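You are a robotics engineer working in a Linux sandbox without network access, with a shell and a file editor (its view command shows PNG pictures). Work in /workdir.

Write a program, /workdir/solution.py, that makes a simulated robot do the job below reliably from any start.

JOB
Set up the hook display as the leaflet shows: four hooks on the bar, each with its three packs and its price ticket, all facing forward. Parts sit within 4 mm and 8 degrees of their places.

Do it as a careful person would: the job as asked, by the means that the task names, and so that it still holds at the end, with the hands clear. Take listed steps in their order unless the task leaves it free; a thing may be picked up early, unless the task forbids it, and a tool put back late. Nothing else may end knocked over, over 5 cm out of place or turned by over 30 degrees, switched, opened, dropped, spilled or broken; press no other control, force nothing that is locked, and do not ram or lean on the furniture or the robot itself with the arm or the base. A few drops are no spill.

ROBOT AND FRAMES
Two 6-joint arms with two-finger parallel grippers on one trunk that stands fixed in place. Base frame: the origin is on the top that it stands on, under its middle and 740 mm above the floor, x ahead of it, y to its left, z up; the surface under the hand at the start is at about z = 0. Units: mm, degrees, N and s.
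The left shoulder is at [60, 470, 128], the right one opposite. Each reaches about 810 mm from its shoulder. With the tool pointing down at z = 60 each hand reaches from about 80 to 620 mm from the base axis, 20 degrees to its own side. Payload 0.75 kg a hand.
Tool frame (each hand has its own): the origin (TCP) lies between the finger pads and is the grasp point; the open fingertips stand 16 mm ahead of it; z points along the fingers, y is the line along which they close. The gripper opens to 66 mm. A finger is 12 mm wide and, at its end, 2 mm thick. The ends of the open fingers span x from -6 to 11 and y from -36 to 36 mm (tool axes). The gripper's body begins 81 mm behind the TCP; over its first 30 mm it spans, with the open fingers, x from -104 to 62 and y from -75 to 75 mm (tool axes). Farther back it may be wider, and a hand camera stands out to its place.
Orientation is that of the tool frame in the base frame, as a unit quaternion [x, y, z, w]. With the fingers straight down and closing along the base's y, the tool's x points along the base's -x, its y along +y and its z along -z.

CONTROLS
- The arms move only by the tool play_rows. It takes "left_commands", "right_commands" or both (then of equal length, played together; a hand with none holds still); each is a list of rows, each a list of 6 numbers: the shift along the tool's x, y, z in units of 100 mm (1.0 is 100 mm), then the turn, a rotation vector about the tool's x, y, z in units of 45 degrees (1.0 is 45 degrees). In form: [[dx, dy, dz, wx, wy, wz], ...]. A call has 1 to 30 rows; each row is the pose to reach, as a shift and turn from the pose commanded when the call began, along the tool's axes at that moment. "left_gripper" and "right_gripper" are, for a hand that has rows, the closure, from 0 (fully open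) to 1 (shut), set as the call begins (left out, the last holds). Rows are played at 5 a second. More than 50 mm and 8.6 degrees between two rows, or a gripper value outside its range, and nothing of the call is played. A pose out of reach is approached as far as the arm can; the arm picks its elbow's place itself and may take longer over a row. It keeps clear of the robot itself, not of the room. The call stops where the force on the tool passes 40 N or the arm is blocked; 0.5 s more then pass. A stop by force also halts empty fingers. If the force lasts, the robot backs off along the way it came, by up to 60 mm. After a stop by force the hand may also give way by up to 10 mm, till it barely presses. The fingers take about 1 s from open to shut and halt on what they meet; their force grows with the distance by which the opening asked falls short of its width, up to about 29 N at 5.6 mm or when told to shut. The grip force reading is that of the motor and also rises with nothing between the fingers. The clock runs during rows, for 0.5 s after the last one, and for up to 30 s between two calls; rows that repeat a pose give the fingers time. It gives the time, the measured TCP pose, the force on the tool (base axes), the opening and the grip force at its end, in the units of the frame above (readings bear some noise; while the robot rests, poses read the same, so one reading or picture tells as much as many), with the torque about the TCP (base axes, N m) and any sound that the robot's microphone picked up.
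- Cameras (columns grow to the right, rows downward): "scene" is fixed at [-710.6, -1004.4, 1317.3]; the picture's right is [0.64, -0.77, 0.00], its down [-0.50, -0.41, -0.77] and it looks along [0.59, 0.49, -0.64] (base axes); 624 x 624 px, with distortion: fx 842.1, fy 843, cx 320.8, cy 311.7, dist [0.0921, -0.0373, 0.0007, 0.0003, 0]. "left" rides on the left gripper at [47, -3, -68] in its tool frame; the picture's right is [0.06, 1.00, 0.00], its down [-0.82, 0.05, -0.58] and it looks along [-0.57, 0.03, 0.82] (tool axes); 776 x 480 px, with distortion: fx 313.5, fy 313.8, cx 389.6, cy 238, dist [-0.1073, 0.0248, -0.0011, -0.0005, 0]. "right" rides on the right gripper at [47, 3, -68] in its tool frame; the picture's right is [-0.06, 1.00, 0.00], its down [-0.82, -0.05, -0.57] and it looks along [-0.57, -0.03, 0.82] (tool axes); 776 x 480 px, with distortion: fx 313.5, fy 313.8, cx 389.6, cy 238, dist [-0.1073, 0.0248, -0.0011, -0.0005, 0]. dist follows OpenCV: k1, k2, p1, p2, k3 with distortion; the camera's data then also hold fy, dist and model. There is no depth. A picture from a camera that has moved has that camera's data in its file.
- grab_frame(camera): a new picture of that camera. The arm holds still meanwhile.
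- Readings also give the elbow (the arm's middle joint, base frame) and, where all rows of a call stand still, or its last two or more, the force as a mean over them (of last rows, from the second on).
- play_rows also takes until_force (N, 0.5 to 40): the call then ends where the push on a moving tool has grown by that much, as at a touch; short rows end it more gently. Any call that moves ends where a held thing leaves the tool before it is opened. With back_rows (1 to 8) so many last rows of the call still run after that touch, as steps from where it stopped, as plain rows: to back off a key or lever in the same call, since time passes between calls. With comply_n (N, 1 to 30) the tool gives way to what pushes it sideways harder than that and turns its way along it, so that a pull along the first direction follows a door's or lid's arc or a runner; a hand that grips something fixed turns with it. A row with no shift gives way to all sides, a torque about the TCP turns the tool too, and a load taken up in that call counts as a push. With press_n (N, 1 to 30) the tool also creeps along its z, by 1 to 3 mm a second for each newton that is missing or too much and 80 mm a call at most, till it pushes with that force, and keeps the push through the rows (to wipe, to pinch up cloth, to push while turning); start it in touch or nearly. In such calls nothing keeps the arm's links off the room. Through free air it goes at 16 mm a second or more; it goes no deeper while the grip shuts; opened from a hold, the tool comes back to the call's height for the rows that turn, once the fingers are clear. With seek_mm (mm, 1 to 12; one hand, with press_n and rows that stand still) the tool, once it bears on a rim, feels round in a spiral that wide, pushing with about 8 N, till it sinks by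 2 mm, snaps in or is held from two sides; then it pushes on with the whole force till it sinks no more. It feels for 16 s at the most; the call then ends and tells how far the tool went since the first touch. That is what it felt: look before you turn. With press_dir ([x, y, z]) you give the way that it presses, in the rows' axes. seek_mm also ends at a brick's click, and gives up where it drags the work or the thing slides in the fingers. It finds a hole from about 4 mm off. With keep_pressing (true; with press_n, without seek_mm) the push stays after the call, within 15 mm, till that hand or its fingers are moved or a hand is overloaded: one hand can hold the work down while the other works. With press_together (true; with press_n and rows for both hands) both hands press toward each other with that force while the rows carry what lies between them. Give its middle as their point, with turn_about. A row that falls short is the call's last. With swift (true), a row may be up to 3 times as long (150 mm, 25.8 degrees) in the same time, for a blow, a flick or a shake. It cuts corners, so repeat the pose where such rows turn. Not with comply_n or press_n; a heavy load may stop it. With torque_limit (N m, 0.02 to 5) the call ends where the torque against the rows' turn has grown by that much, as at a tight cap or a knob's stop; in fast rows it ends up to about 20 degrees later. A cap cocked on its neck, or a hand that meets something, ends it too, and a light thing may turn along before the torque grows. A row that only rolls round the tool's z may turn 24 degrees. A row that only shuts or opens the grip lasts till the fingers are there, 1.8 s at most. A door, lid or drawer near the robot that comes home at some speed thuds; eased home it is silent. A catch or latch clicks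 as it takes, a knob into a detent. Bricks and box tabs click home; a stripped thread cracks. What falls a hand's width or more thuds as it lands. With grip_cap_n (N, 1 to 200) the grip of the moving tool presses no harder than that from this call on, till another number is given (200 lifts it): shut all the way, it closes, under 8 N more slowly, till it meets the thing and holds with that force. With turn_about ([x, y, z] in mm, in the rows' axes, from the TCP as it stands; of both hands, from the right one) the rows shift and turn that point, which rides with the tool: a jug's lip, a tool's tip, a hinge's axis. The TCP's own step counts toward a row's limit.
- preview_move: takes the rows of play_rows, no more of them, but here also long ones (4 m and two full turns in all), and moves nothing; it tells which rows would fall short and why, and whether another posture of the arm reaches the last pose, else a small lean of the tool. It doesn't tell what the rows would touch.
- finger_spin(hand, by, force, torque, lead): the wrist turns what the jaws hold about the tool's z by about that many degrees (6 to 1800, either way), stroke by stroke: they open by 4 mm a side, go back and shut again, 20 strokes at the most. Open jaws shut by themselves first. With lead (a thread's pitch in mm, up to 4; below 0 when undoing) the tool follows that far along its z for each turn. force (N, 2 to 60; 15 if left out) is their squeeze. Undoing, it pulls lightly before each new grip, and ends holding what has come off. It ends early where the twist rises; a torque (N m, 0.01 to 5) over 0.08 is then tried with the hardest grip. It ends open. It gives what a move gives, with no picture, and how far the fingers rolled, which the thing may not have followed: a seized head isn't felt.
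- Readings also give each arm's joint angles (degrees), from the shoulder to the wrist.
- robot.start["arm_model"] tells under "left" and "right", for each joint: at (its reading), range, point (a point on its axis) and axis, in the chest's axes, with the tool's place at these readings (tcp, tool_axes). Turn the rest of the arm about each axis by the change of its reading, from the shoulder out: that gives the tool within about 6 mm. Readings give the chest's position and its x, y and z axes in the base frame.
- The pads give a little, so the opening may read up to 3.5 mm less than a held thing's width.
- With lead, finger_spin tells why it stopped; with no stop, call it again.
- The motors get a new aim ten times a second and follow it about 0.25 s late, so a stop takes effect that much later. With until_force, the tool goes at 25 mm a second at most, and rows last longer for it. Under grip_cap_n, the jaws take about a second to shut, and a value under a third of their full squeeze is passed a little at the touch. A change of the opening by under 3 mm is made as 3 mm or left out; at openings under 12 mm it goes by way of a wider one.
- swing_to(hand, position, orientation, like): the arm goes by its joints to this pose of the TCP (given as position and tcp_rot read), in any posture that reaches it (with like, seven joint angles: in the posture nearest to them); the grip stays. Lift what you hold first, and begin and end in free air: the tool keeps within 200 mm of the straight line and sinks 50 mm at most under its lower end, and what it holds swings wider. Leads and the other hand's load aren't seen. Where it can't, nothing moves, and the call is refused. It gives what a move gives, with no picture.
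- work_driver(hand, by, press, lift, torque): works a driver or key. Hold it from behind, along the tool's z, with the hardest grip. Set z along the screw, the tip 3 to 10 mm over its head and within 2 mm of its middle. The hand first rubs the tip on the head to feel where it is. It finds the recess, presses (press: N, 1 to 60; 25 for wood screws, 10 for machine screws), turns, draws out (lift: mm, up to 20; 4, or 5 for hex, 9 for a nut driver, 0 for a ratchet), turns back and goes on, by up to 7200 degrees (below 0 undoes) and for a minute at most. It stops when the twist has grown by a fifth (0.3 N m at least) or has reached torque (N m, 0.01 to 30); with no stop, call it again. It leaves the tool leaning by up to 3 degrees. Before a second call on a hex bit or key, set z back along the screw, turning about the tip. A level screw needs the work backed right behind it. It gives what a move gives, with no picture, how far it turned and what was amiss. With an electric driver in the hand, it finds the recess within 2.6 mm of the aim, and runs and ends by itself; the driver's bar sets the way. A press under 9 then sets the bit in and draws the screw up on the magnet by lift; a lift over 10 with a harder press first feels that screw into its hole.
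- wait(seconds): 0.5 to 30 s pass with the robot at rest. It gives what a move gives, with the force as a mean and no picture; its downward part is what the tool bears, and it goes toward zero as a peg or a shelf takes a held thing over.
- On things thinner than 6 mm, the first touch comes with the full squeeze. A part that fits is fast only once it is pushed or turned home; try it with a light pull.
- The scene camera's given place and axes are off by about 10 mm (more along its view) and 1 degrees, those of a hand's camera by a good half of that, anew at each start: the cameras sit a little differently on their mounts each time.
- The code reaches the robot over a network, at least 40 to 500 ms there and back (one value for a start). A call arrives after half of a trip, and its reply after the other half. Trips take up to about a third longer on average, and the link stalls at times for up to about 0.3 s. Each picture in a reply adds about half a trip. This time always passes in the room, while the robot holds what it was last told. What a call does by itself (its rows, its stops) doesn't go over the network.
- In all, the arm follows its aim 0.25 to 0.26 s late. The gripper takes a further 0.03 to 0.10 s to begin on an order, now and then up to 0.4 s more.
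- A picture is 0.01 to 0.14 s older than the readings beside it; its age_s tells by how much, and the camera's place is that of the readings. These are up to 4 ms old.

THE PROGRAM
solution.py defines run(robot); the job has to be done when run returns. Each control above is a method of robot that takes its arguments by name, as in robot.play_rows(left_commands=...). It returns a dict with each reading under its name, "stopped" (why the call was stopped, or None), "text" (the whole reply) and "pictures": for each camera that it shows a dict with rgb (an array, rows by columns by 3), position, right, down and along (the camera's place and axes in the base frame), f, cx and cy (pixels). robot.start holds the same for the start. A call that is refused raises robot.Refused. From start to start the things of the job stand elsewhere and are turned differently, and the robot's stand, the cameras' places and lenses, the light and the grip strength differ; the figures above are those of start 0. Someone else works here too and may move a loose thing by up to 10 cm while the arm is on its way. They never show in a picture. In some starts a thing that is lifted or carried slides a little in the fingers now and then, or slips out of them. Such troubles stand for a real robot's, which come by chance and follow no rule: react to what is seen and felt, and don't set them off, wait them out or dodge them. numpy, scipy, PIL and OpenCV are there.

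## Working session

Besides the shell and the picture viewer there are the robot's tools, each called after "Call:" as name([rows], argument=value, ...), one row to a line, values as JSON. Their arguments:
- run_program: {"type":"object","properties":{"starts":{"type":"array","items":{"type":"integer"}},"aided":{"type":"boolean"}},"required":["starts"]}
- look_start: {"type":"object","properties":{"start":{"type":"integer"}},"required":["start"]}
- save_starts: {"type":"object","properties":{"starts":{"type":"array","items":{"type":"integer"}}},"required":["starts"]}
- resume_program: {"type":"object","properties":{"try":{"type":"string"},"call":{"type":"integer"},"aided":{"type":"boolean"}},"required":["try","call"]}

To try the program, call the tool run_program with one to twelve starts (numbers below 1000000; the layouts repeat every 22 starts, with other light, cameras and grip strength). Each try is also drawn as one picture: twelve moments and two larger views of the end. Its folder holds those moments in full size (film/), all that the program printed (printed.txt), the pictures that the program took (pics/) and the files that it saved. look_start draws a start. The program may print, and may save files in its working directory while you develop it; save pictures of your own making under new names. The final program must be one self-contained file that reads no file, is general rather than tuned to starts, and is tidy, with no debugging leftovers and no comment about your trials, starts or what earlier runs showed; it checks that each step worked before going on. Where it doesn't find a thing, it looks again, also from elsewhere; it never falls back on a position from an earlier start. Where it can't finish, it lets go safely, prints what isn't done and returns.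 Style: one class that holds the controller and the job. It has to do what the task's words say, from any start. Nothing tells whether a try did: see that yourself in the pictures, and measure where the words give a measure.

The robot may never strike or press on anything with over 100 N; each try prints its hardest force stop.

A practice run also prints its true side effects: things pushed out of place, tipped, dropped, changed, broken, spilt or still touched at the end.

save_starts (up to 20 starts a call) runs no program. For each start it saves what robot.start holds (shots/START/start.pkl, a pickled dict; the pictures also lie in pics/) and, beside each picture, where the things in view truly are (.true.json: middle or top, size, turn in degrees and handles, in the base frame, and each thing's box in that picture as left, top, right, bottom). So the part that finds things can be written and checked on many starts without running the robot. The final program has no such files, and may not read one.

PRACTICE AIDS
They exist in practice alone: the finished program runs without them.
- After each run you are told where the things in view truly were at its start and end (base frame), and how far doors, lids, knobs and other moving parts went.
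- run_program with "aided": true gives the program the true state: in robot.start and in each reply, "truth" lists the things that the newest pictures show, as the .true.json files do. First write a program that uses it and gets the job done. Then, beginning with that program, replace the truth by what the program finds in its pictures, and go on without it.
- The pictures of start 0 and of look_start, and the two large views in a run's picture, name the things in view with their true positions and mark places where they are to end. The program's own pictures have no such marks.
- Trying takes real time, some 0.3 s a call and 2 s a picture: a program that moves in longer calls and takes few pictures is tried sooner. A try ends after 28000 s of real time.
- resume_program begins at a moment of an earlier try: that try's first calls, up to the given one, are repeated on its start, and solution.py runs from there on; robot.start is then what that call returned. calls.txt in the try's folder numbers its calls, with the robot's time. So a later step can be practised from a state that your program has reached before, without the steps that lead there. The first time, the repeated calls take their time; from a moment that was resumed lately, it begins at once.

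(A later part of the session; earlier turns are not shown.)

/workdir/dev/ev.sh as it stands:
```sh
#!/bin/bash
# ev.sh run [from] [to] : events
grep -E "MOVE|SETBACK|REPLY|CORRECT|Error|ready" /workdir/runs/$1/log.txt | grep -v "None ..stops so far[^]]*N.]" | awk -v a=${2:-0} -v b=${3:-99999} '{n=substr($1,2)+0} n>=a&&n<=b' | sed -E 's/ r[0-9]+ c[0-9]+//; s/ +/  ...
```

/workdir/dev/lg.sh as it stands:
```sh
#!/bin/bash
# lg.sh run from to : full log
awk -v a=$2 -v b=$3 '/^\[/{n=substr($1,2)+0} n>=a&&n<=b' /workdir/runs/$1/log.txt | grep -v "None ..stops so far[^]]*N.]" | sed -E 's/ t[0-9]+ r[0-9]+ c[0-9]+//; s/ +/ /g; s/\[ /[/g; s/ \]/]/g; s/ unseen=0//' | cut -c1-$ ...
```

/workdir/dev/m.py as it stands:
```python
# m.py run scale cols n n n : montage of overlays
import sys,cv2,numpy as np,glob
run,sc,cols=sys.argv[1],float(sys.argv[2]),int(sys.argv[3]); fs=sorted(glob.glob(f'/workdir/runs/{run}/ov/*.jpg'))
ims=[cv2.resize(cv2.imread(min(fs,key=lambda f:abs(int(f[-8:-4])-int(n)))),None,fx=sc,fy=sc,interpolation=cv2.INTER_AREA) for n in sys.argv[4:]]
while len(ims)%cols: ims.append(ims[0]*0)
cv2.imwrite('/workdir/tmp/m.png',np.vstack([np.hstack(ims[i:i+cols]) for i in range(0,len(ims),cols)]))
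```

Call:
run_program(starts=[3,7,11,15,16,1,19,4], aided=true)

```text
start 3: the program ran to its end; ended at 322 s after 122 calls; force stops 0; side effects: hd hook is still touched; picture: runs/026_start3/film.png
truly, at the start (base frame, mm): display hook middle [379.0, 354.0, 23.0], turned -91.0 degrees; green price ticket middle [412.0, -428.0, 27.0], turned -90.0 degrees; scourer pack middle [306.0, -495.0, 52.0], turned 29.0 degrees; scourer pack middle [190.0, 389.0, 52.0], turned -71.0 degrees; scourer pack middle [253.0, -213.0, 52.0], turned -99.0 degrees; display hook middle [627.0, 407.0, 23.0], turned 156.0 degrees; blue price ticket middle [412.0, -332.0, 27.0], turned -90.0 degrees; rim block pack middle [639.0, 96.0, 62.0], turned -24.0 degrees; rim block pack middle [298.0, -110.0, 62.0], turned 27.0 degrees; rim block pack middle [574.0, 294.0, 62.0], turned -131.0 degrees; display hook middle [423.0, 166.0, 23.0], turned -116.0 degrees; red price ticket middle [468.0, -428.0, 27.0], turned -90.0 degrees; lint sheet pack middle [357.0, -91.0, 67.0], turned -80.0 degrees; lint sheet pack middle [196.0, 528.0, 67.0], turned -141.0 degrees; lint sheet pack middle [254.0, 453.0, 67.0], turned -10.0 degrees; display hook middle [291.0, 68.0, 23.0], turned 176.0 degrees
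truly, at the end (base frame, mm): display hook middle [379.0, 354.0, 23.0], turned -91.0 degrees; green price ticket middle [412.0, -428.0, 27.0], turned -90.0 degrees; scourer pack middle [306.0, -495.0, 52.0], turned 29.0 degrees; scourer pack middle [190.0, 389.0, 52.0], turned -71.0 degrees; scourer pack middle [253.0, -213.0, 52.0], turned -99.0 degrees; display hook middle [627.0, 407.0, 23.0], turned 156.0 degrees; blue price ticket middle [412.0, -332.0, 27.0], turned -90.0 degrees; rim block pack middle [156.0, 183.0, 62.0], turned -61.0 degrees; rim block pack middle [107.0, -95.0, 62.0], turned -139.0 degrees; rim block pack middle [574.0, 294.0, 62.0], turned -131.0 degrees; display hook middle [429.0, 169.0, 53.0], turned -124.0 degrees; red price ticket middle [468.0, -428.0, 27.0], turned -90.0 degrees; lint sheet pack middle [205.0, -95.0, 67.0], turned -84.0 degrees; lint sheet pack middle [196.0, 528.0, 67.0], turned -141.0 degrees; lint sheet pack middle [254.0, 453.0, 67.0], turned -10.0 degrees; display hook middle [105.0, -246.0, 16.0], turned -127.0 degrees
crash dev cap

start 7: the program ran to its end; ended at 1384 s after 762 calls; force stops 0; side effects: none; picture: runs/026_start7/film.png
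truly, at the start (base frame, mm): display hook middle [43.0, 175.0, 23.0], turned -90.0 degrees; green price ticket middle [412.0, -528.0, 27.0], turned -90.0 degrees; scourer pack middle [504.0, -515.0, 52.0], turned -90.0 degrees; scourer pack middle [120.0, 344.0, 52.0], turned -28.0 degrees; scourer pack middle [514.0, -280.0, 52.0], turned -178.0 degrees; display hook middle [324.0, -41.0, 23.0], turned -11.0 degrees; blue price ticket middle [412.0, -432.0, 27.0], turned -90.0 degrees; rim block pack middle [619.0, 62.0, 62.0], turned 175.0 degrees; rim block pack middle [573.0, -163.0, 62.0], turned -63.0 degrees; rim block pack middle [342.0, 347.0, 62.0], turned 31.0 degrees; display hook middle [528.0, 58.0, 23.0], turned -155.0 degrees; red price ticket middle [468.0, -528.0, 27.0], turned -90.0 degrees; lint sheet pack middle [226.0, -411.0, 67.0], turned 74.0 degrees; lint sheet pack middle [225.0, 100.0, 67.0], turned 93.0 degrees; lint sheet pack middle [357.0, 413.0, 67.0], turned -55.0 degrees; display hook middle [302.0, 183.0, 23.0], turned -30.0 degrees
truly, at the end (base frame, mm): display hook middle [384.0, 20.0, 196.0], turned -90.0 degrees; green price ticket middle [434.0, 19.0, 232.0], turned -90.0 degrees; scourer pack middle [381.0, 20.0, 147.0], turned -90.0 degrees; scourer pack middle [355.0, 20.0, 147.0], turned -90.0 degrees; scourer pack middle [410.0, 20.0, 147.0], turned -90.0 degrees; display hook middle [384.0, -159.0, 196.0], turned -90.0 degrees; blue price ticket middle [433.0, -69.0, 232.0], turned -90.0 degrees; rim block pack middle [410.0, -69.0, 137.0], turned -90.0 degrees; rim block pack middle [381.0, -69.0, 137.0], turned -90.0 degrees; rim block pack middle [354.0, -69.0, 137.0], turned -90.0 degrees; display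 hook middle [384.0, -69.0, 196.0], turned -90.0 degrees; red price ticket middle [433.0, -159.0, 232.0], turned -91.0 degrees; lint sheet pack middle [411.0, -159.0, 132.0], turned -90.0 degrees; lint sheet pack middle [355.0, -159.0, 132.0], turned -90.0 degrees; lint sheet pack middle [382.0, -159.0, 132.0], turned -90.0 degrees; display hook middle [384.0, -250.0, 196.0], turned -90.0 degrees
The display is set up.

start 11: the program ran to its end; ended at 2056 s after 974 calls; force stops 0; side effects: none; picture: runs/026_start11/film.png
truly, at the start (base frame, mm): display hook middle [311.0, 441.0, 23.0], turned -171.0 degrees; green price ticket middle [412.0, -428.0, 27.0], turned -90.0 degrees; scourer pack middle [178.0, -397.0, 52.0], turned -92.0 degrees; scourer pack middle [169.0, 214.0, 52.0], turned -12.0 degrees; scourer pack middle [214.0, -57.0, 52.0], turned -155.0 degrees; display hook middle [477.0, 571.0, 23.0], turned 121.0 degrees; blue price ticket middle [412.0, -332.0, 27.0], turned -90.0 degrees; rim block pack middle [321.0, -6.0, 62.0], turned -123.0 degrees; rim block pack middle [308.0, -361.0, 62.0], turned -28.0 degrees; rim block pack middle [278.0, 334.0, 62.0], turned -48.0 degrees; display hook middle [578.0, 144.0, 23.0], turned -50.0 degrees; red price ticket middle [468.0, -428.0, 27.0], turned -90.0 degrees; lint sheet pack middle [331.0, -515.0, 67.0], turned -173.0 degrees; lint sheet pack middle [206.0, 153.0, 67.0], turned -173.0 degrees; lint sheet pack middle [631.0, 467.0, 67.0], turned 170.0 degrees; display hook middle [544.0, -10.0, 23.0], turned -57.0 degrees
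truly, at the end (base frame, mm): display hook middle [384.0, 30.0, 196.0], turned -90.0 degrees; green price ticket middle [434.0, 119.0, 232.0], turned -90.0 degrees; scourer pack middle [355.0, 119.0, 147.0], turned -90.0 degrees; scourer pack middle [382.0, 119.0, 147.0], turned -90.0 degrees; scourer pack middle [409.0, 119.0, 147.0], turned -90.0 degrees; display hook middle [384.0, -61.0, 196.0], turned -90.0 degrees; blue price ticket middle [433.0, 30.0, 232.0], turned -90.0 degrees; rim block pack middle [352.0, 30.0, 137.0], turned -90.0 degrees; rim block pack middle [381.0, 30.0, 137.0], turned -90.0 degrees; rim block pack middle [410.0, 30.0, 137.0], turned -90.0 degrees; display hook middle [384.0, -149.0, 196.0], turned -90.0 degrees; red price ticket middle [463.0, -520.0, 23.0], turned 87.0 degrees; lint sheet pack middle [354.0, -61.0, 132.0], turned -90.0 degrees; lint sheet pack middle [410.0, -61.0, 132.0], turned -90.0 degrees; lint sheet pack middle [383.0, -61.0, 132.0], turned -90.0 degrees; display hook middle [384.0, 119.0, 196.0], turned -90.0 degrees
crash dev cap

start 15: the program ran to its end; ended at 1603 s after 706 calls; force stops 0; side effects: none; picture: runs/026_start15/film.png
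truly, at the start (base frame, mm): display hook middle [174.0, 375.0, 23.0], turned -83.0 degrees; green price ticket middle [412.0, -428.0, 27.0], turned -90.0 degrees; scourer pack middle [-32.0, -340.0, 52.0], turned 1.0 degrees; scourer pack middle [142.0, 70.0, 52.0], turned 99.0 degrees; scourer pack middle [375.0, -21.0, 52.0], turned -70.0 degrees; display hook middle [494.0, 321.0, 23.0], turned 76.0 degrees; blue price ticket middle [412.0, -332.0, 27.0], turned -90.0 degrees; rim block pack middle [386.0, 82.0, 62.0], turned 50.0 degrees; rim block pack middle [248.0, -36.0, 62.0], turned 172.0 degrees; rim block pack middle [340.0, 384.0, 62.0], turned -102.0 degrees; display hook middle [420.0, 501.0, 23.0], turned 156.0 degrees; red price ticket middle [468.0, -428.0, 27.0], turned -90.0 degrees; lint sheet pack middle [232.0, -274.0, 67.0], turned 172.0 degrees; lint sheet pack middle [79.0, 311.0, 67.0], turned 99.0 degrees; lint sheet pack middle [522.0, 190.0, 67.0], turned -161.0 degrees; display hook middle [261.0, 61.0, 23.0], turned -1.0 degrees
truly, at the end (base frame, mm): display hook middle [384.0, 119.0, 196.0], turned -90.0 degrees; green price ticket middle [433.0, 119.0, 232.0], turned -89.0 degrees; scourer pack middle [352.0, 119.0, 147.0], turned -90.0 degrees; scourer pack middle [410.0, 119.0, 147.0], turned -90.0 degrees; scourer pack middle [381.0, 119.0, 147.0], turned -90.0 degrees; display hook middle [384.0, -60.0, 196.0], turned -90.0 degrees; blue price ticket middle [433.0, 29.0, 232.0], turned -89.0 degrees; rim block pack middle [408.0, 30.0, 137.0], turned -90.0 degrees; rim block pack middle [354.0, 30.0, 137.0], turned -90.0 degrees; rim block pack middle [381.0, 30.0, 137.0], turned -90.0 degrees; display hook middle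 [384.0, 30.0, 196.0], turned -90.0 degrees; red price ticket middle [433.0, -60.0, 232.0], turned -91.0 degrees; lint sheet pack middle [383.0, -60.0, 132.0], turned -90.0 degrees; lint sheet pack middle [355.0, -60.0, 132.0], turned -90.0 degrees; lint sheet pack middle [410.0, -60.0, 132.0], turned -90.0 degrees; display hook middle [384.0, -150.0, 196.0], turned -90.0 degrees
The display is set up.

start 16: the program ran to its end; ended at 1413 s after 751 calls; force stops 0; side effects: none; picture: runs/026_start16/film.png
truly, at the start (base frame, mm): display hook middle [512.0, 446.0, 23.0], turned 62.0 degrees; green price ticket middle [412.0, -528.0, 27.0], turned -90.0 degrees; scourer pack middle [224.0, -406.0, 13.0], turned 70.0 degrees; scourer pack middle [213.0, -44.0, 52.0], turned -160.0 degrees; scourer pack middle [248.0, -289.0, 52.0], turned -84.0 degrees; display hook middle [560.0, -47.0, 23.0], turned -135.0 degrees; blue price ticket middle [412.0, -432.0, 27.0], turned -90.0 degrees; rim block pack middle [524.0, 263.0, 62.0], turned 20.0 degrees; rim block pack middle [354.0, -164.0, 62.0], turned 2.0 degrees; rim block pack middle [350.0, 214.0, 62.0], turned 25.0 degrees; display hook middle [232.0, 415.0, 23.0], turned -143.0 degrees; red price ticket middle [468.0, -528.0, 27.0], turned -90.0 degrees; lint sheet pack middle [280.0, -609.0, 67.0], turned 31.0 degrees; lint sheet pack middle [370.0, 143.0, 67.0], turned 42.0 degrees; lint sheet pack middle [140.0, 281.0, 67.0], turned 151.0 degrees; display hook middle [355.0, -67.0, 23.0], turned -121.0 degrees
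truly, at the end (base frame, mm): display hook middle [384.0, -250.0, 196.0], turned -90.0 degrees; green price ticket middle [433.0, 22.0, 232.0], turned -89.0 degrees; scourer pack middle [354.0, 22.0, 147.0], turned -90.0 degrees; scourer pack middle [382.0, 22.0, 147.0], turned -90.0 degrees; scourer pack middle [411.0, 22.0, 147.0], turned -90.0 degrees; display hook middle [384.0, -159.0, 196.0], turned -90.0 degrees; blue price ticket middle [434.0, -70.0, 232.0], turned -90.0 degrees; rim block pack middle [355.0, -70.0, 137.0], turned -90.0 degrees; rim block pack middle [410.0, -70.0, 137.0], turned -90.0 degrees; rim block pack middle [381.0, -70.0, 137.0], turned -90.0 degrees; display hook middle [384.0, 22.0, 196.0], turned -90.0 degrees; red price ticket middle [433.0, -159.0, 232.0], turned -91.0 degrees; lint sheet pack middle [411.0, -159.0, 132.0], turned -90.0 degrees; lint sheet pack middle [382.0, -160.0, 132.0], turned -90.0 degrees; lint sheet pack middle [354.0, -160.0, 132.0], turned -90.0 degrees; display hook middle [384.0, -70.0, 196.0], turned -90.0 degrees
The display is set up.

start 1: the program ran to its end; ended at 2149 s after 970 calls; force stops 0; side effects: none; picture: runs/026_start1/film.png
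truly, at the start (base frame, mm): display hook middle [320.0, 439.0, 23.0], turned -81.0 degrees; green price ticket middle [362.0, -378.0, 27.0], turned -90.0 degrees; scourer pack middle [320.0, -93.0, 52.0], turned 78.0 degrees; scourer pack middle [618.0, 314.0, 52.0], turned -78.0 degrees; scourer pack middle [185.0, -135.0, 52.0], turned 164.0 degrees; display hook middle [593.0, 441.0, 23.0], turned 37.0 degrees; blue price ticket middle [362.0, -282.0, 27.0], turned -90.0 degrees; rim block pack middle [291.0, 80.0, 62.0], turned 120.0 degrees; rim block pack middle [336.0, -13.0, 62.0], turned 71.0 degrees; rim block pack middle [279.0, 352.0, 62.0], turned 118.0 degrees; display hook middle [67.0, 287.0, 23.0], turned -172.0 degrees; red price ticket middle [418.0, -378.0, 27.0], turned -90.0 degrees; lint sheet pack middle [179.0, -361.0, 67.0], turned 74.0 degrees; lint sheet pack middle [238.0, -63.0, 67.0], turned -138.0 degrees; lint sheet pack middle [195.0, 570.0, 67.0], turned -150.0 degrees; display hook middle [553.0, 214.0, 23.0], turned 82.0 degrees
truly, at the end (base frame, mm): display hook middle [334.0, 169.0, 196.0], turned -90.0 degrees; green price ticket middle [384.0, 169.0, 232.0], turned -90.0 degrees; scourer pack middle [331.0, 169.0, 147.0], turned -90.0 degrees; scourer pack middle [360.0, 169.0, 147.0], turned -90.0 degrees; scourer pack middle [303.0, 169.0, 147.0], turned -90.0 degrees; display hook middle [334.0, 80.0, 196.0], turned -90.0 degrees; blue price ticket middle [383.0, 80.0, 232.0], turned -90.0 degrees; rim block pack middle [330.0, 80.0, 137.0], turned -90.0 degrees; rim block pack middle [303.0, 80.0, 137.0], turned -90.0 degrees; rim block pack middle [359.0, 80.0, 137.0], turned -90.0 degrees; display hook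 middle [334.0, -11.0, 196.0], turned -90.0 degrees; red price ticket middle [383.0, -11.0, 232.0], turned -91.0 degrees; lint sheet pack middle [332.0, -11.0, 132.0], turned -90.0 degrees; lint sheet pack middle [304.0, -11.0, 132.0], turned -90.0 degrees; lint sheet pack middle [360.0, -11.0, 132.0], turned -90.0 degrees; display hook middle [334.0, -100.0, 196.0], turned -90.0 degrees
The display is set up.

start 19: the program ran to its end; ended at 471 s after 175 calls; force stops 7, the hardest at 45 N; side effects: hd hook is still touched; picture: runs/026_start19/film.png
truly, at the start (base frame, mm): display hook middle [453.0, 449.0, 23.0], turned 175.0 degrees; green price ticket middle [412.0, -378.0, 27.0], turned -90.0 degrees; scourer pack middle [293.0, -281.0, 52.0], turned 155.0 degrees; scourer pack middle [306.0, 169.0, 52.0], turned -47.0 degrees; scourer pack middle [273.0, 39.0, 52.0], turned 53.0 degrees; display hook middle [212.0, 452.0, 23.0], turned 167.0 degrees; blue price ticket middle [412.0, -282.0, 27.0], turned -90.0 degrees; rim block pack middle [646.0, 260.0, 62.0], turned 128.0 degrees; rim block pack middle [178.0, -192.0, 62.0], turned 111.0 degrees; rim block pack middle [411.0, 341.0, 62.0], turned 37.0 degrees; display hook middle [422.0, 221.0, 56.0], turned 79.0 degrees; red price ticket middle [468.0, -378.0, 27.0], turned -90.0 degrees; lint sheet pack middle [347.0, -17.0, 67.0], turned 180.0 degrees; lint sheet pack middle [236.0, 279.0, 67.0], turned -179.0 degrees; lint sheet pack middle [553.0, 446.0, 67.0], turned 168.0 degrees; display hook middle [340.0, 421.0, 23.0], turned -71.0 degrees
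truly, at the end (base frame, mm): display hook middle [453.0, 449.0, 23.0], turned 175.0 degrees; green price ticket middle [412.0, -378.0, 27.0], turned -90.0 degrees; scourer pack middle [293.0, -281.0, 52.0], turned 155.0 degrees; scourer pack middle [176.0, 178.0, 52.0], turned -80.0 degrees; scourer pack middle [105.0, -119.0, 52.0], turned -144.0 degrees; display hook middle [212.0, 452.0, 23.0], turned 167.0 degrees; blue price ticket middle [412.0, -282.0, 27.0], turned -90.0 degrees; rim block pack middle [646.0, 260.0, 62.0], turned 128.0 degrees; rim block pack middle [178.0, -192.0, 62.0], turned 111.0 degrees; rim block pack middle [411.0, 341.0, 62.0], turned 37.0 degrees; display hook middle [409.0, 128.0, 16.0], turned 73.0 degrees; red price ticket middle [468.0, -378.0, 27.0], turned -90.0 degrees; lint sheet pack middle [181.0, -23.0, 67.0], turned 90.0 degrees; lint sheet pack middle [236.0, 279.0, 67.0], turned -179.0 degrees; lint sheet pack middle [553.0, 446.0, 67.0], turned 168.0 degrees; display hook middle [340.0, 421.0, 23.0], turned -71.0 degrees
Not done: hook 1, hook 2, hook 3, hook 4, green pack 1, blue pack 1, red pack 1, yellow pack 1, gree

start 4: the program ran to its end; ended at 1697 s after 880 calls; force stops 0; side effects: none; picture: runs/026_start4/film.png
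truly, at the start (base frame, mm): display hook middle [429.0, 436.0, 23.0], turned 68.0 degrees; green price ticket middle [362.0, -478.0, 27.0], turned -90.0 degrees; scourer pack middle [317.0, -372.0, 52.0], turned -114.0 degrees; scourer pack middle [263.0, 303.0, 52.0], turned 105.0 degrees; scourer pack middle [215.0, -72.0, 52.0], turned -27.0 degrees; display hook middle [445.0, 343.0, 23.0], turned 79.0 degrees; blue price ticket middle [362.0, -382.0, 27.0], turned -90.0 degrees; rim block pack middle [315.0, -110.0, 62.0], turned -111.0 degrees; rim block pack middle [236.0, -609.0, 62.0], turned 103.0 degrees; rim block pack middle [204.0, 381.0, 62.0], turned -30.0 degrees; display hook middle [522.0, 241.0, 15.0], turned 78.0 degrees; red price ticket middle [418.0, -478.0, 27.0], turned -90.0 degrees; lint sheet pack middle [312.0, -193.0, 67.0], turned 122.0 degrees; lint sheet pack middle [184.0, 252.0, 67.0], turned 84.0 degrees; lint sheet pack middle [80.0, 253.0, 67.0], turned 121.0 degrees; display hook middle [596.0, -88.0, 23.0], turned 158.0 degrees
truly, at the end (base frame, mm): display hook middle [334.0, 68.0, 196.0], turned -90.0 degrees; green price ticket middle [383.0, 68.0, 232.0], turned -91.0 degrees; scourer pack middle [304.0, 68.0, 147.0], turned -90.0 degrees; scourer pack middle [361.0, 68.0, 147.0], turned -90.0 degrees; scourer pack middle [330.0, 68.0, 147.0], turned -90.0 degrees; display hook middle [334.0, -199.0, 196.0], turned -90.0 degrees; blue price ticket middle [383.0, -20.0, 232.0], turned -91.0 degrees; rim block pack middle [332.0, -20.0, 137.0], turned -90.0 degrees; rim block pack middle [360.0, -20.0, 137.0], turned -90.0 degrees; rim block pack middle [304.0, -20.0, 137.0], turned -90.0 degrees; display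 hook middle [334.0, -20.0, 196.0], turned -90.0 degrees; red price ticket middle [383.0, -109.0, 232.0], turned -91.0 degrees; lint sheet pack middle [361.0, -110.0, 132.0], turned -90.0 degrees; lint sheet pack middle [333.0, -110.0, 132.0], turned -90.0 degrees; lint sheet pack middle [303.0, -110.0, 132.0], turned -90.0 degrees; display hook middle [334.0, -110.0, 196.0], turned -90.0 degrees
The display is set up.
```

```bash
cd /workdir; head -12 tmp/load.txt | awk '{print $1,$2,$9}' | tr '\n' ';'; echo; for r in 7 15 16 1 4 11; do echo "== $r $(tail -1 runs/026_start$r/log.txt | cut -c1-30)"; dev/ev.sh 026_start$r | grep -E "SETB|REPLY|CORRECTED|NO MOVE" | cut -c1-100; done
```

```text
15:51:39 4.89 1867;15:55:39 6.99 1689;15:59:40 2.10 1673;16:03:40 1.61 1400;16:07:40 0.90 1395;16:11:40 0.88 1372;16:15:40 0.74 1384;16:19:40 0.52 1406;16:23:40 1.10 1097;16:27:40 0.63 910;16:31:40 0.49 736;16:35:40 0.34 562;
== 7 [762 t1384 r2068 c247] FINAL y
[240 t503] CORRECTED hook 2 [-0.2 0.4 -1.7 0.1 -1.5 -0.1] | true display hook [384, -69, 196] yaw -9
[454 t876] CORRECTED yellow pack 2 [-0.5 -0.2 -1.7 0. -0.1 -0. ] | true display hook [384, -250, 196
[564 t1059] CORRECTED green pack 2 [-1.5 0.4 -1.2 -0.2 0.5 -0. ] | true scourer pack [380, 20, 147] 
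[635 t1174] CORRECTED green pack 3 [-1.1 -0.1 -1.7 0.1 -0.3 -0.1] | true scourer pack [355, 20, 147]
== 15 [706 t1603 r2324 c342] FINAL y
[173 t545] CORRECTED hook 1 [-0.1 -0.8 -1.7 -0. -0.8 0.2] | true display hook [385, 119, 197] yaw -9
== 16 [751 t1412 r2078 c234] FINAL y
[170 t387] CORRECTED hook 1 [0.5 -1.7 -1.7 -0.2 -0.7 -0.2] | true display hook [385, 20, 198] yaw -9
[183 t402] CORRECTED hook 1 [0.1 0.6 -1.7 -0.2 -1.2 0.1] | true display hook [385, 22, 197] yaw -90 
[197 t424] CORRECTED hook 2 [0.1 0.4 -1.6 0.2 -0.9 -0. ] | true display hook [385, -70, 197] yaw -90
[201 t433] CORRECTED hook 1 [0.1 0.6 -1.7 0.1 -1.2 0.2] | true display hook [385, 22, 197] yaw -90 t
== 1 [970 t2149 r2993 c480] FINAL y
[78 t267] REPLY stopped in row 7 (right hand): the held thing left the tool
[80 t271] SETBACK a blue pack slipped out of the right hand
[115 t355] REPLY stopped in row 9 (left hand): the held thing left the tool
[117 t359] SETBACK a yellow pack slipped out of the left hand
[178 t482] REPLY stopped in row 1 (left hand): the held thing left the tool
[180 t486] SETBACK a hook slipped out of the left hand
[200 t537] REPLY stopped in row 20 (left hand): the held thing left the tool
[202 t541] SETBACK a hook slipped out of the left hand
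[354 t922] SETBACK the left arm finds no clear route
[613 t1491] CORRECTED yellow pack 2 [-0.3 0.2 -0.6 0. 0.1 -0.1] | true display hook [334, -100, 196]
[629 t1515] CORRECTED yellow pack 1 [-1. -0.3 -0.6 -0. 0.1 0.1] | true display hook [334, -100, 196]
[737 t1721] CORRECTED yellow pack 3 [-0.6 -0.5 -2.6 -0.4 -0.6 -0.3] | true display hook [334, -100, 
[770 t1788] CORRECTED green pack 3 [-1.7 -0.3 -2.2 -0.1 -0.5 0. ] | true scourer pack [303, 169, 147
[782 t1803] CORRECTED green pack 3 [-2.2 -0.3 -2.2 -0. -0.9 -0.4] | true scourer pack [302, 169, 147
[793 t1818] CORRECTED green pack 3 [-1.5 -0.1 -2.5 -0.1 -0.1 0.1] | true scourer pack [303, 169, 147
[804 t1834] CORRECTED blue pack 3 [-2. -0. -2. -0. -0.3 0.5] | true rim block pack [302, 80, 137] ya
[815 t1848] CORRECTED blue pack 3 [-2. -0.6 -1.7 0.1 -0.2 0.1] | true rim block pack [302, 80, 137] 
[818 t1852] CORRECTED blue pack 3 [-1.4 -0.4 -1.6 0. -0.2 0.2] | true rim block pack [302, 80, 137] 
== 4 [880 t1697 r2517 c314] FINAL y
[211 t506] SETBACK the left arm finds no clear route
[235 t577] SETBACK the hook cannot be put down as it is held
[280 t657] CORRECTED hook 4 [-0.5 0.2 -1.7 0.1 -1.5 0.1] | true display hook [334, -200, 196] yaw -9
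[334 t763] REPLY stopped in row 9 (right hand): the held thing left the tool
[336 t767] SETBACK a blue pack slipped out of the right hand
[414 t893] CORRECTED yellow pack 1 [0.7 0.7 -1.3 -0.5 0.2 -0.1] | true display hook [334, -199, 196]
[536 t1120] CORRECTED green pack 2 [-1.7 0.1 -1.5 0. -0.1 -0.1] | true scourer pack [330, 70, 147] y
[586 t1218] SETBACK a blue pack slid in the left hand
== 11 
[56 t214] SETBACK a blue pack slid in the left hand
[108 t309] SETBACK the hand no longer fits at a hook
[189 t467] CORRECTED hook 1 [-0.3 -0.3 -1.9 0.1 -2.2 0.1] | true display hook [384, 120, 196] yaw -9
[293 t671] REPLY stopped in row 6 (right hand): the held thing left the tool
[295 t675] SETBACK a red pack slipped out of the right hand
[333 t741] CORRECTED hook 3 [-0.4 -0.6 -1.7 0.2 -1.7 0.1] | true display hook [384, -61, 196] yaw -9
[551 t1150] REPLY stopped in row 6 (right hand): the held thing left the tool
[553 t1155] SETBACK a blue pack slipped out of the right hand
[740 t1530] CORRECTED yellow pack 3 [-0.6 1.8 -2.7 0.5 -0.1 -0.1] | true display hook [384, -149, 19
[749 t1544] SETBACK a red ticket does not show clearly
[764 t1570] REPLY stopped in row 8 (right hand): the held thing left the tool
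[766 t1574] SETBACK a red ticket slipped out of the right hand
[873 t1799] NO MOVE for ['red ticket'] missing ['red ticket']
[974 t2055] NO MOVE for ['red ticket'] missing ['red ticket']
```

```bash
cd /workdir && dev/ev.sh 026_start19 | cut -c1-140; dev/ev.sh 026_start3 | tail -9 | cut -c1-140
```

```text
[10 t21] ready True [434 34 -0. ] [array([-1.3, -2.2, 1.9, 0.1, -0.4, -0.4]), array([-5.9, 3.3, 12, -0.2, -0.3, -0. ])]
[48 t174] MOVE left red pack [346 -17 69] -> [179 -20 101] cost 1.7 a [0.3 0. -1. ] c [0. 1. 0.] plan 49s
[65 t229] MOVE left yellow pack [285 -42 56] -> [179 79 81] cost 0.7 a [0.3 0. -1. ] c [0. 1. 0.] plan 3.2s
[81 t259] MOVE right yellow pack [491 -112 56] -> [229 -120 81] cost 4.1 a [-0. 0.6 -0.8] c [-1. 0. 0.] plan 2.8s
[101 t296] MOVE right green pack [272 38 51] -> [104 -120 71] cost 0.7 a [0.3 0. -1. ] c [0. 1. 0.] plan 2.1s
[120 t329] MOVE left green pack [304 169 51] -> [179 179 71] cost 1.2 a [0.3 0. -1. ] c [0. 1. 0.] plan 2.0s
[137 t359] MOVE left hook [429 223 50] -> hook 1 cost 2.6 a [0.2 0. -1. ] c [-0. -1. -0.] plan 2.2s
[148 t394] REPLY stopped in row 16 (left hand): the held thing left the tool
[150 t397] SETBACK a hook slipped out of the left hand
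[157 t418] MOVE left hook [412 135 16] -> hook 1 cost 3.7 a [0. -0.7 -0.7] c [1. 0. 0.] plan 1.6s
[169 t438] REPLY stopped in row 6 (left hand): the force on the tool passed its limit at 40 N 
[169 t438] SETBACK the left arm was stopped
[169 t438] MOVE left hook [411 130 19] -> hook 2 cost 2.2 a [0. -0.7 -0.7] c [1. -0. 0.] plan 0.1s
[170 t441] REPLY stopped in row 6 (left hand): the force on the tool passed its limit at 40 N 
[170 t441] SETBACK the left arm was stopped
[170 t441] MOVE left hook [411 128 20] -> hook 3 cost 2.3 a [0. -0.7 -0.7] c [1. -0. 0.] plan 0.1s
[171 t446] REPLY stopped in row 6 (left hand): the force on the tool passed its limit at 40 N 
[171 t446] SETBACK the left arm was stopped
[171 t446] MOVE left hook [410 126 22] -> hook 2 cost 3.2 a [0. -0.7 -0.7] c [1. -0. 0.] plan 0.0s
[172 t448] REPLY stopped in row 6 (left hand): the force on the tool passed its limit at 45 N 
[172 t448] SETBACK the left arm was stopped
[173 t454] REPLY stopped in row 6 (left hand): the force on the tool passed its limit at 40 N 
[174 t468] REPLY stopped in row 7 (left hand): the force on the tool passed its limit at 40 N 
[175 t471] REPLY stopped in row 6 (left hand): the force on the tool passed its limit at 40 N 
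[122 t321] SETBACK the left arm finds no clear route
[122 t321] MOVE left hook [431 164 51] -> [376 -3.6 31] cost 5.6 a [-0.1 -0.7 -0.7] c [1. -0.1 -0. ] plan 1.1s
[122 t321] SETBACK the left arm finds no clear route
[122 t321] MOVE left hook [431 164 51] -> [367 -0.9 31] cost 3.6 a [-0.1 -0.7 -0.7] c [1. -0.1 -0. ] plan 1.2s
[122 t321] SETBACK the left arm finds no clear route
[122 t321] MOVE left hook [431 164 51] -> [376 503 31] cost 4.0 a [-0.1 -0.7 -0.7] c [1. -0.1 -0. ] plan 1.0s
[122 t321] SETBACK the left arm finds no clear route
 if COUNT[str(e)]>4 or sum(COUNT.values())>12: raise SystemError('dev cap')
SystemError: dev cap
```

```bash
cd /workdir && W=150 dev/lg.sh 026_start19 143 148; W=150 dev/lg.sh 026_start19 160 169;  W=150 dev/lg.sh 026_start3 108 122 | head -14; python dev/m.py 026_start19 0.5 3 143 147 154 160 163 168; cp tmp/m.png tmp/m1.png; python dev/m.py 026_start3 0.5 3 113 117 122; python - <<'EOF'
import cv2,numpy as np
cv2.imwrite('/workdir/tmp/m.png',np.vstack([cv2.imread('/workdir/tmp/m1.png'),cv2.imread('/workdir/tmp/m.png')]))
EOF
```

```text
[143] settle(1.6) [0.3 0.2 -0. -0.1 -0.3 0.] -> [0.3 0.2 -0. -0.1 -0.3 0.] in 0
[146] look left 0.5s loc=1 [-0.4 0.6 1.7 -0.1 0.8 -0.3] unseen=28 inhand=[-0.9 0.6 0.1 0.8 -0.7 0.3] w=29.8
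[146] took hook w 29.8
[148 t394] REPLY stopped in row 16 (left hand): the held thing left the tool; the commanded pose is now the measured one ['stopped in row 16 (left han
[160] look left 0.4s loc=1 [0. -0.6 -0.4 0.1 0. 0.] unseen=28
[163] look left 0.3s loc=1 [-0.3 -1.3 0.3 -0.2 0. 0.4] unseen=28
[165] settle(1.6) [0.6 1.1 -1.7 -0.1 -0.3 0.1] -> [0. 0.6 -0.4 -0. 0.1 0.1] in 1
[168] look left 0.4s loc=1 [-0.9 -1.6 0.9 -0.3 0.1 0.1] unseen=28 inhand=[0. 0.1 -0.3 0.2 0.3 -1.4] w=15.8
[168] took hook w 15.8
[169 t438] REPLY stopped in row 6 (left hand): the force on the tool passed its limit at 40 N (the readings are from after the stop); the commanded po
[169] SETBACK the left arm was stopped
[169] Setback: the left arm was stopped.
[169] MOVE left hook [411.9 130.5 19.8] -> hook 2 cost 2.2 approach [0. -0.7 -0.7] closing [1. -0. 0.] plan 0.1s
[112] look left 0.4s loc=1 [0.7 -0.2 -0.1 -0.1 0.1 -0.] unseen=28
[116] look left 0.3s loc=1 [0.3 -0. -0.1 0.1 0.1 0.1] unseen=28
[119] settle(1.6) [-0.5 2. 1.1 0. -0.1 -0.1] -> [-0.3 0.1 0. -0.5 -0.1 0.2] in 2
[122] look left 0.8s loc=1 [0.3 -0.8 -0.9 0.1 0.3 -0.3] unseen=28 inhand=[-0.7 3.5 2.4 12.8 2.4 1.3] w=16.3
[122] took hook w 16.3
[122] SETBACK the left arm finds no clear route
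[122] Setback: the left arm finds no clear route.
[122] MOVE left hook [431.3 164.4 51.3] -> [400.5 501.9 31.2] cost 5.1 approach [-0.1 -0.7 -0.7] closing [1. -0.1 -0.] plan 1.1s
[122] SETBACK the left arm finds no clear route
[122] Setback: the left arm finds no clear route.
[122] MOVE left hook [431.3 164.4 51.3] -> [376.7 -3.6 31.2] cost 5.6 approach [-0.1 -0.7 -0.7] closing [1. -0.1 -0.] plan 1.1s
[122] SETBACK the left arm finds no clear route
[122] Setback: the left arm finds no clear route.
[122] MOVE left hook [431.3 164.4 51.3] -> [367.6 -0.9 31.2] cost 3.6 approach [-0.1 -0.7 -0.7] closing [1. -0.1 -0.] plan 1.2s
```

View /workdir/tmp/m.png

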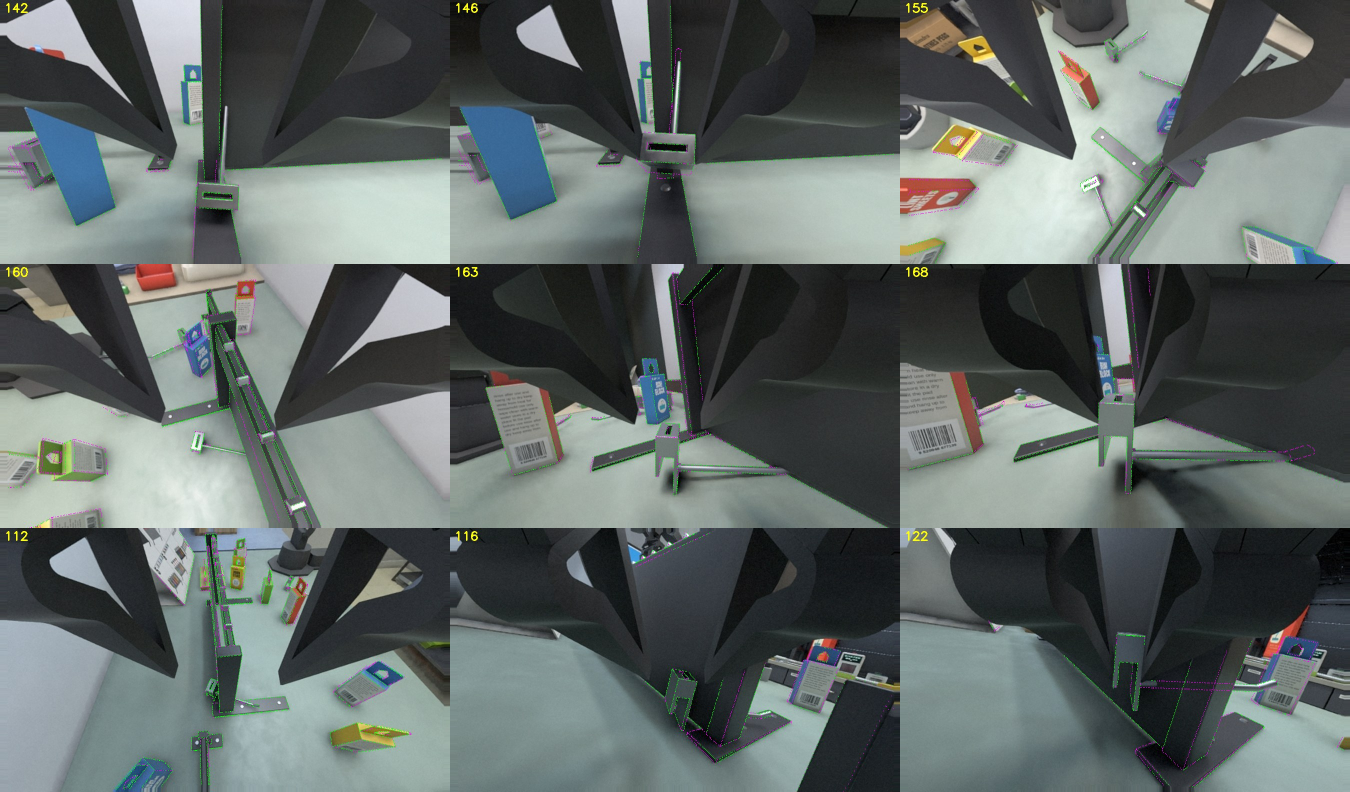

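```bash
cd /workdir && ls && ls src dev && wc -l src/*.py && cat dev/build.sh && cat dev/stub.py && nproc && free -g
```

```text
__pycache__
core.py
crop.py
dev
old
pics
runs
shots
solution.py
src
src_v1
src_v2
src_v3
start0
tmp
dev:
__pycache__
acc.py
an1.py
an2.py
an3.py
an4.py
an5.py
build.sh
cal.py
cmp.py
col.py
devjob.py
dry.py
ev.sh
fing.py
hand.py
hand2.py
hand3.py
hand4.py
hard.py
hookfit.py
inhand.py
lg.sh
lib.py
m.py
mont.py
off1.py
opt.py
opt2.py
par.sh
plot.py
plotall.py
rect.py
replay.py
see.py
shapes.py
slides.py
slotacc.py
st.py
st2.py
st3.py
stub.py
sub.py
tick.py
tr.py
why.py

src:
a_geometry.py
b_arm.py
b_things.py
c_vision.py
d_bench.py
e_plan.py
f_job.py
   276 src/a_geometry.py
   177 src/b_arm.py
   371 src/b_things.py
   380 src/c_vision.py
   404 src/d_bench.py
   218 src/e_plan.py
   763 src/f_job.py
  2589 total
#!/bin/bash
cd /workdir; cat src/*.py > core.py
import sys; sys.path.insert(0,'/workdir/dev')
from devjob import *
def run(robot):
    j=Dev(robot); core.print=lambda *a: j.log(*a) if str(a[0]).startswith('Setback') else print(str(a[0])[:100])
    try: j.run()
    except Exception as e:
        j.log(traceback.format_exc()); print('crash',e)
2
               total        used        free      shared  buff/cache   available
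Mem:               3           0           3           0           0           3
Swap:              0           0           0
```

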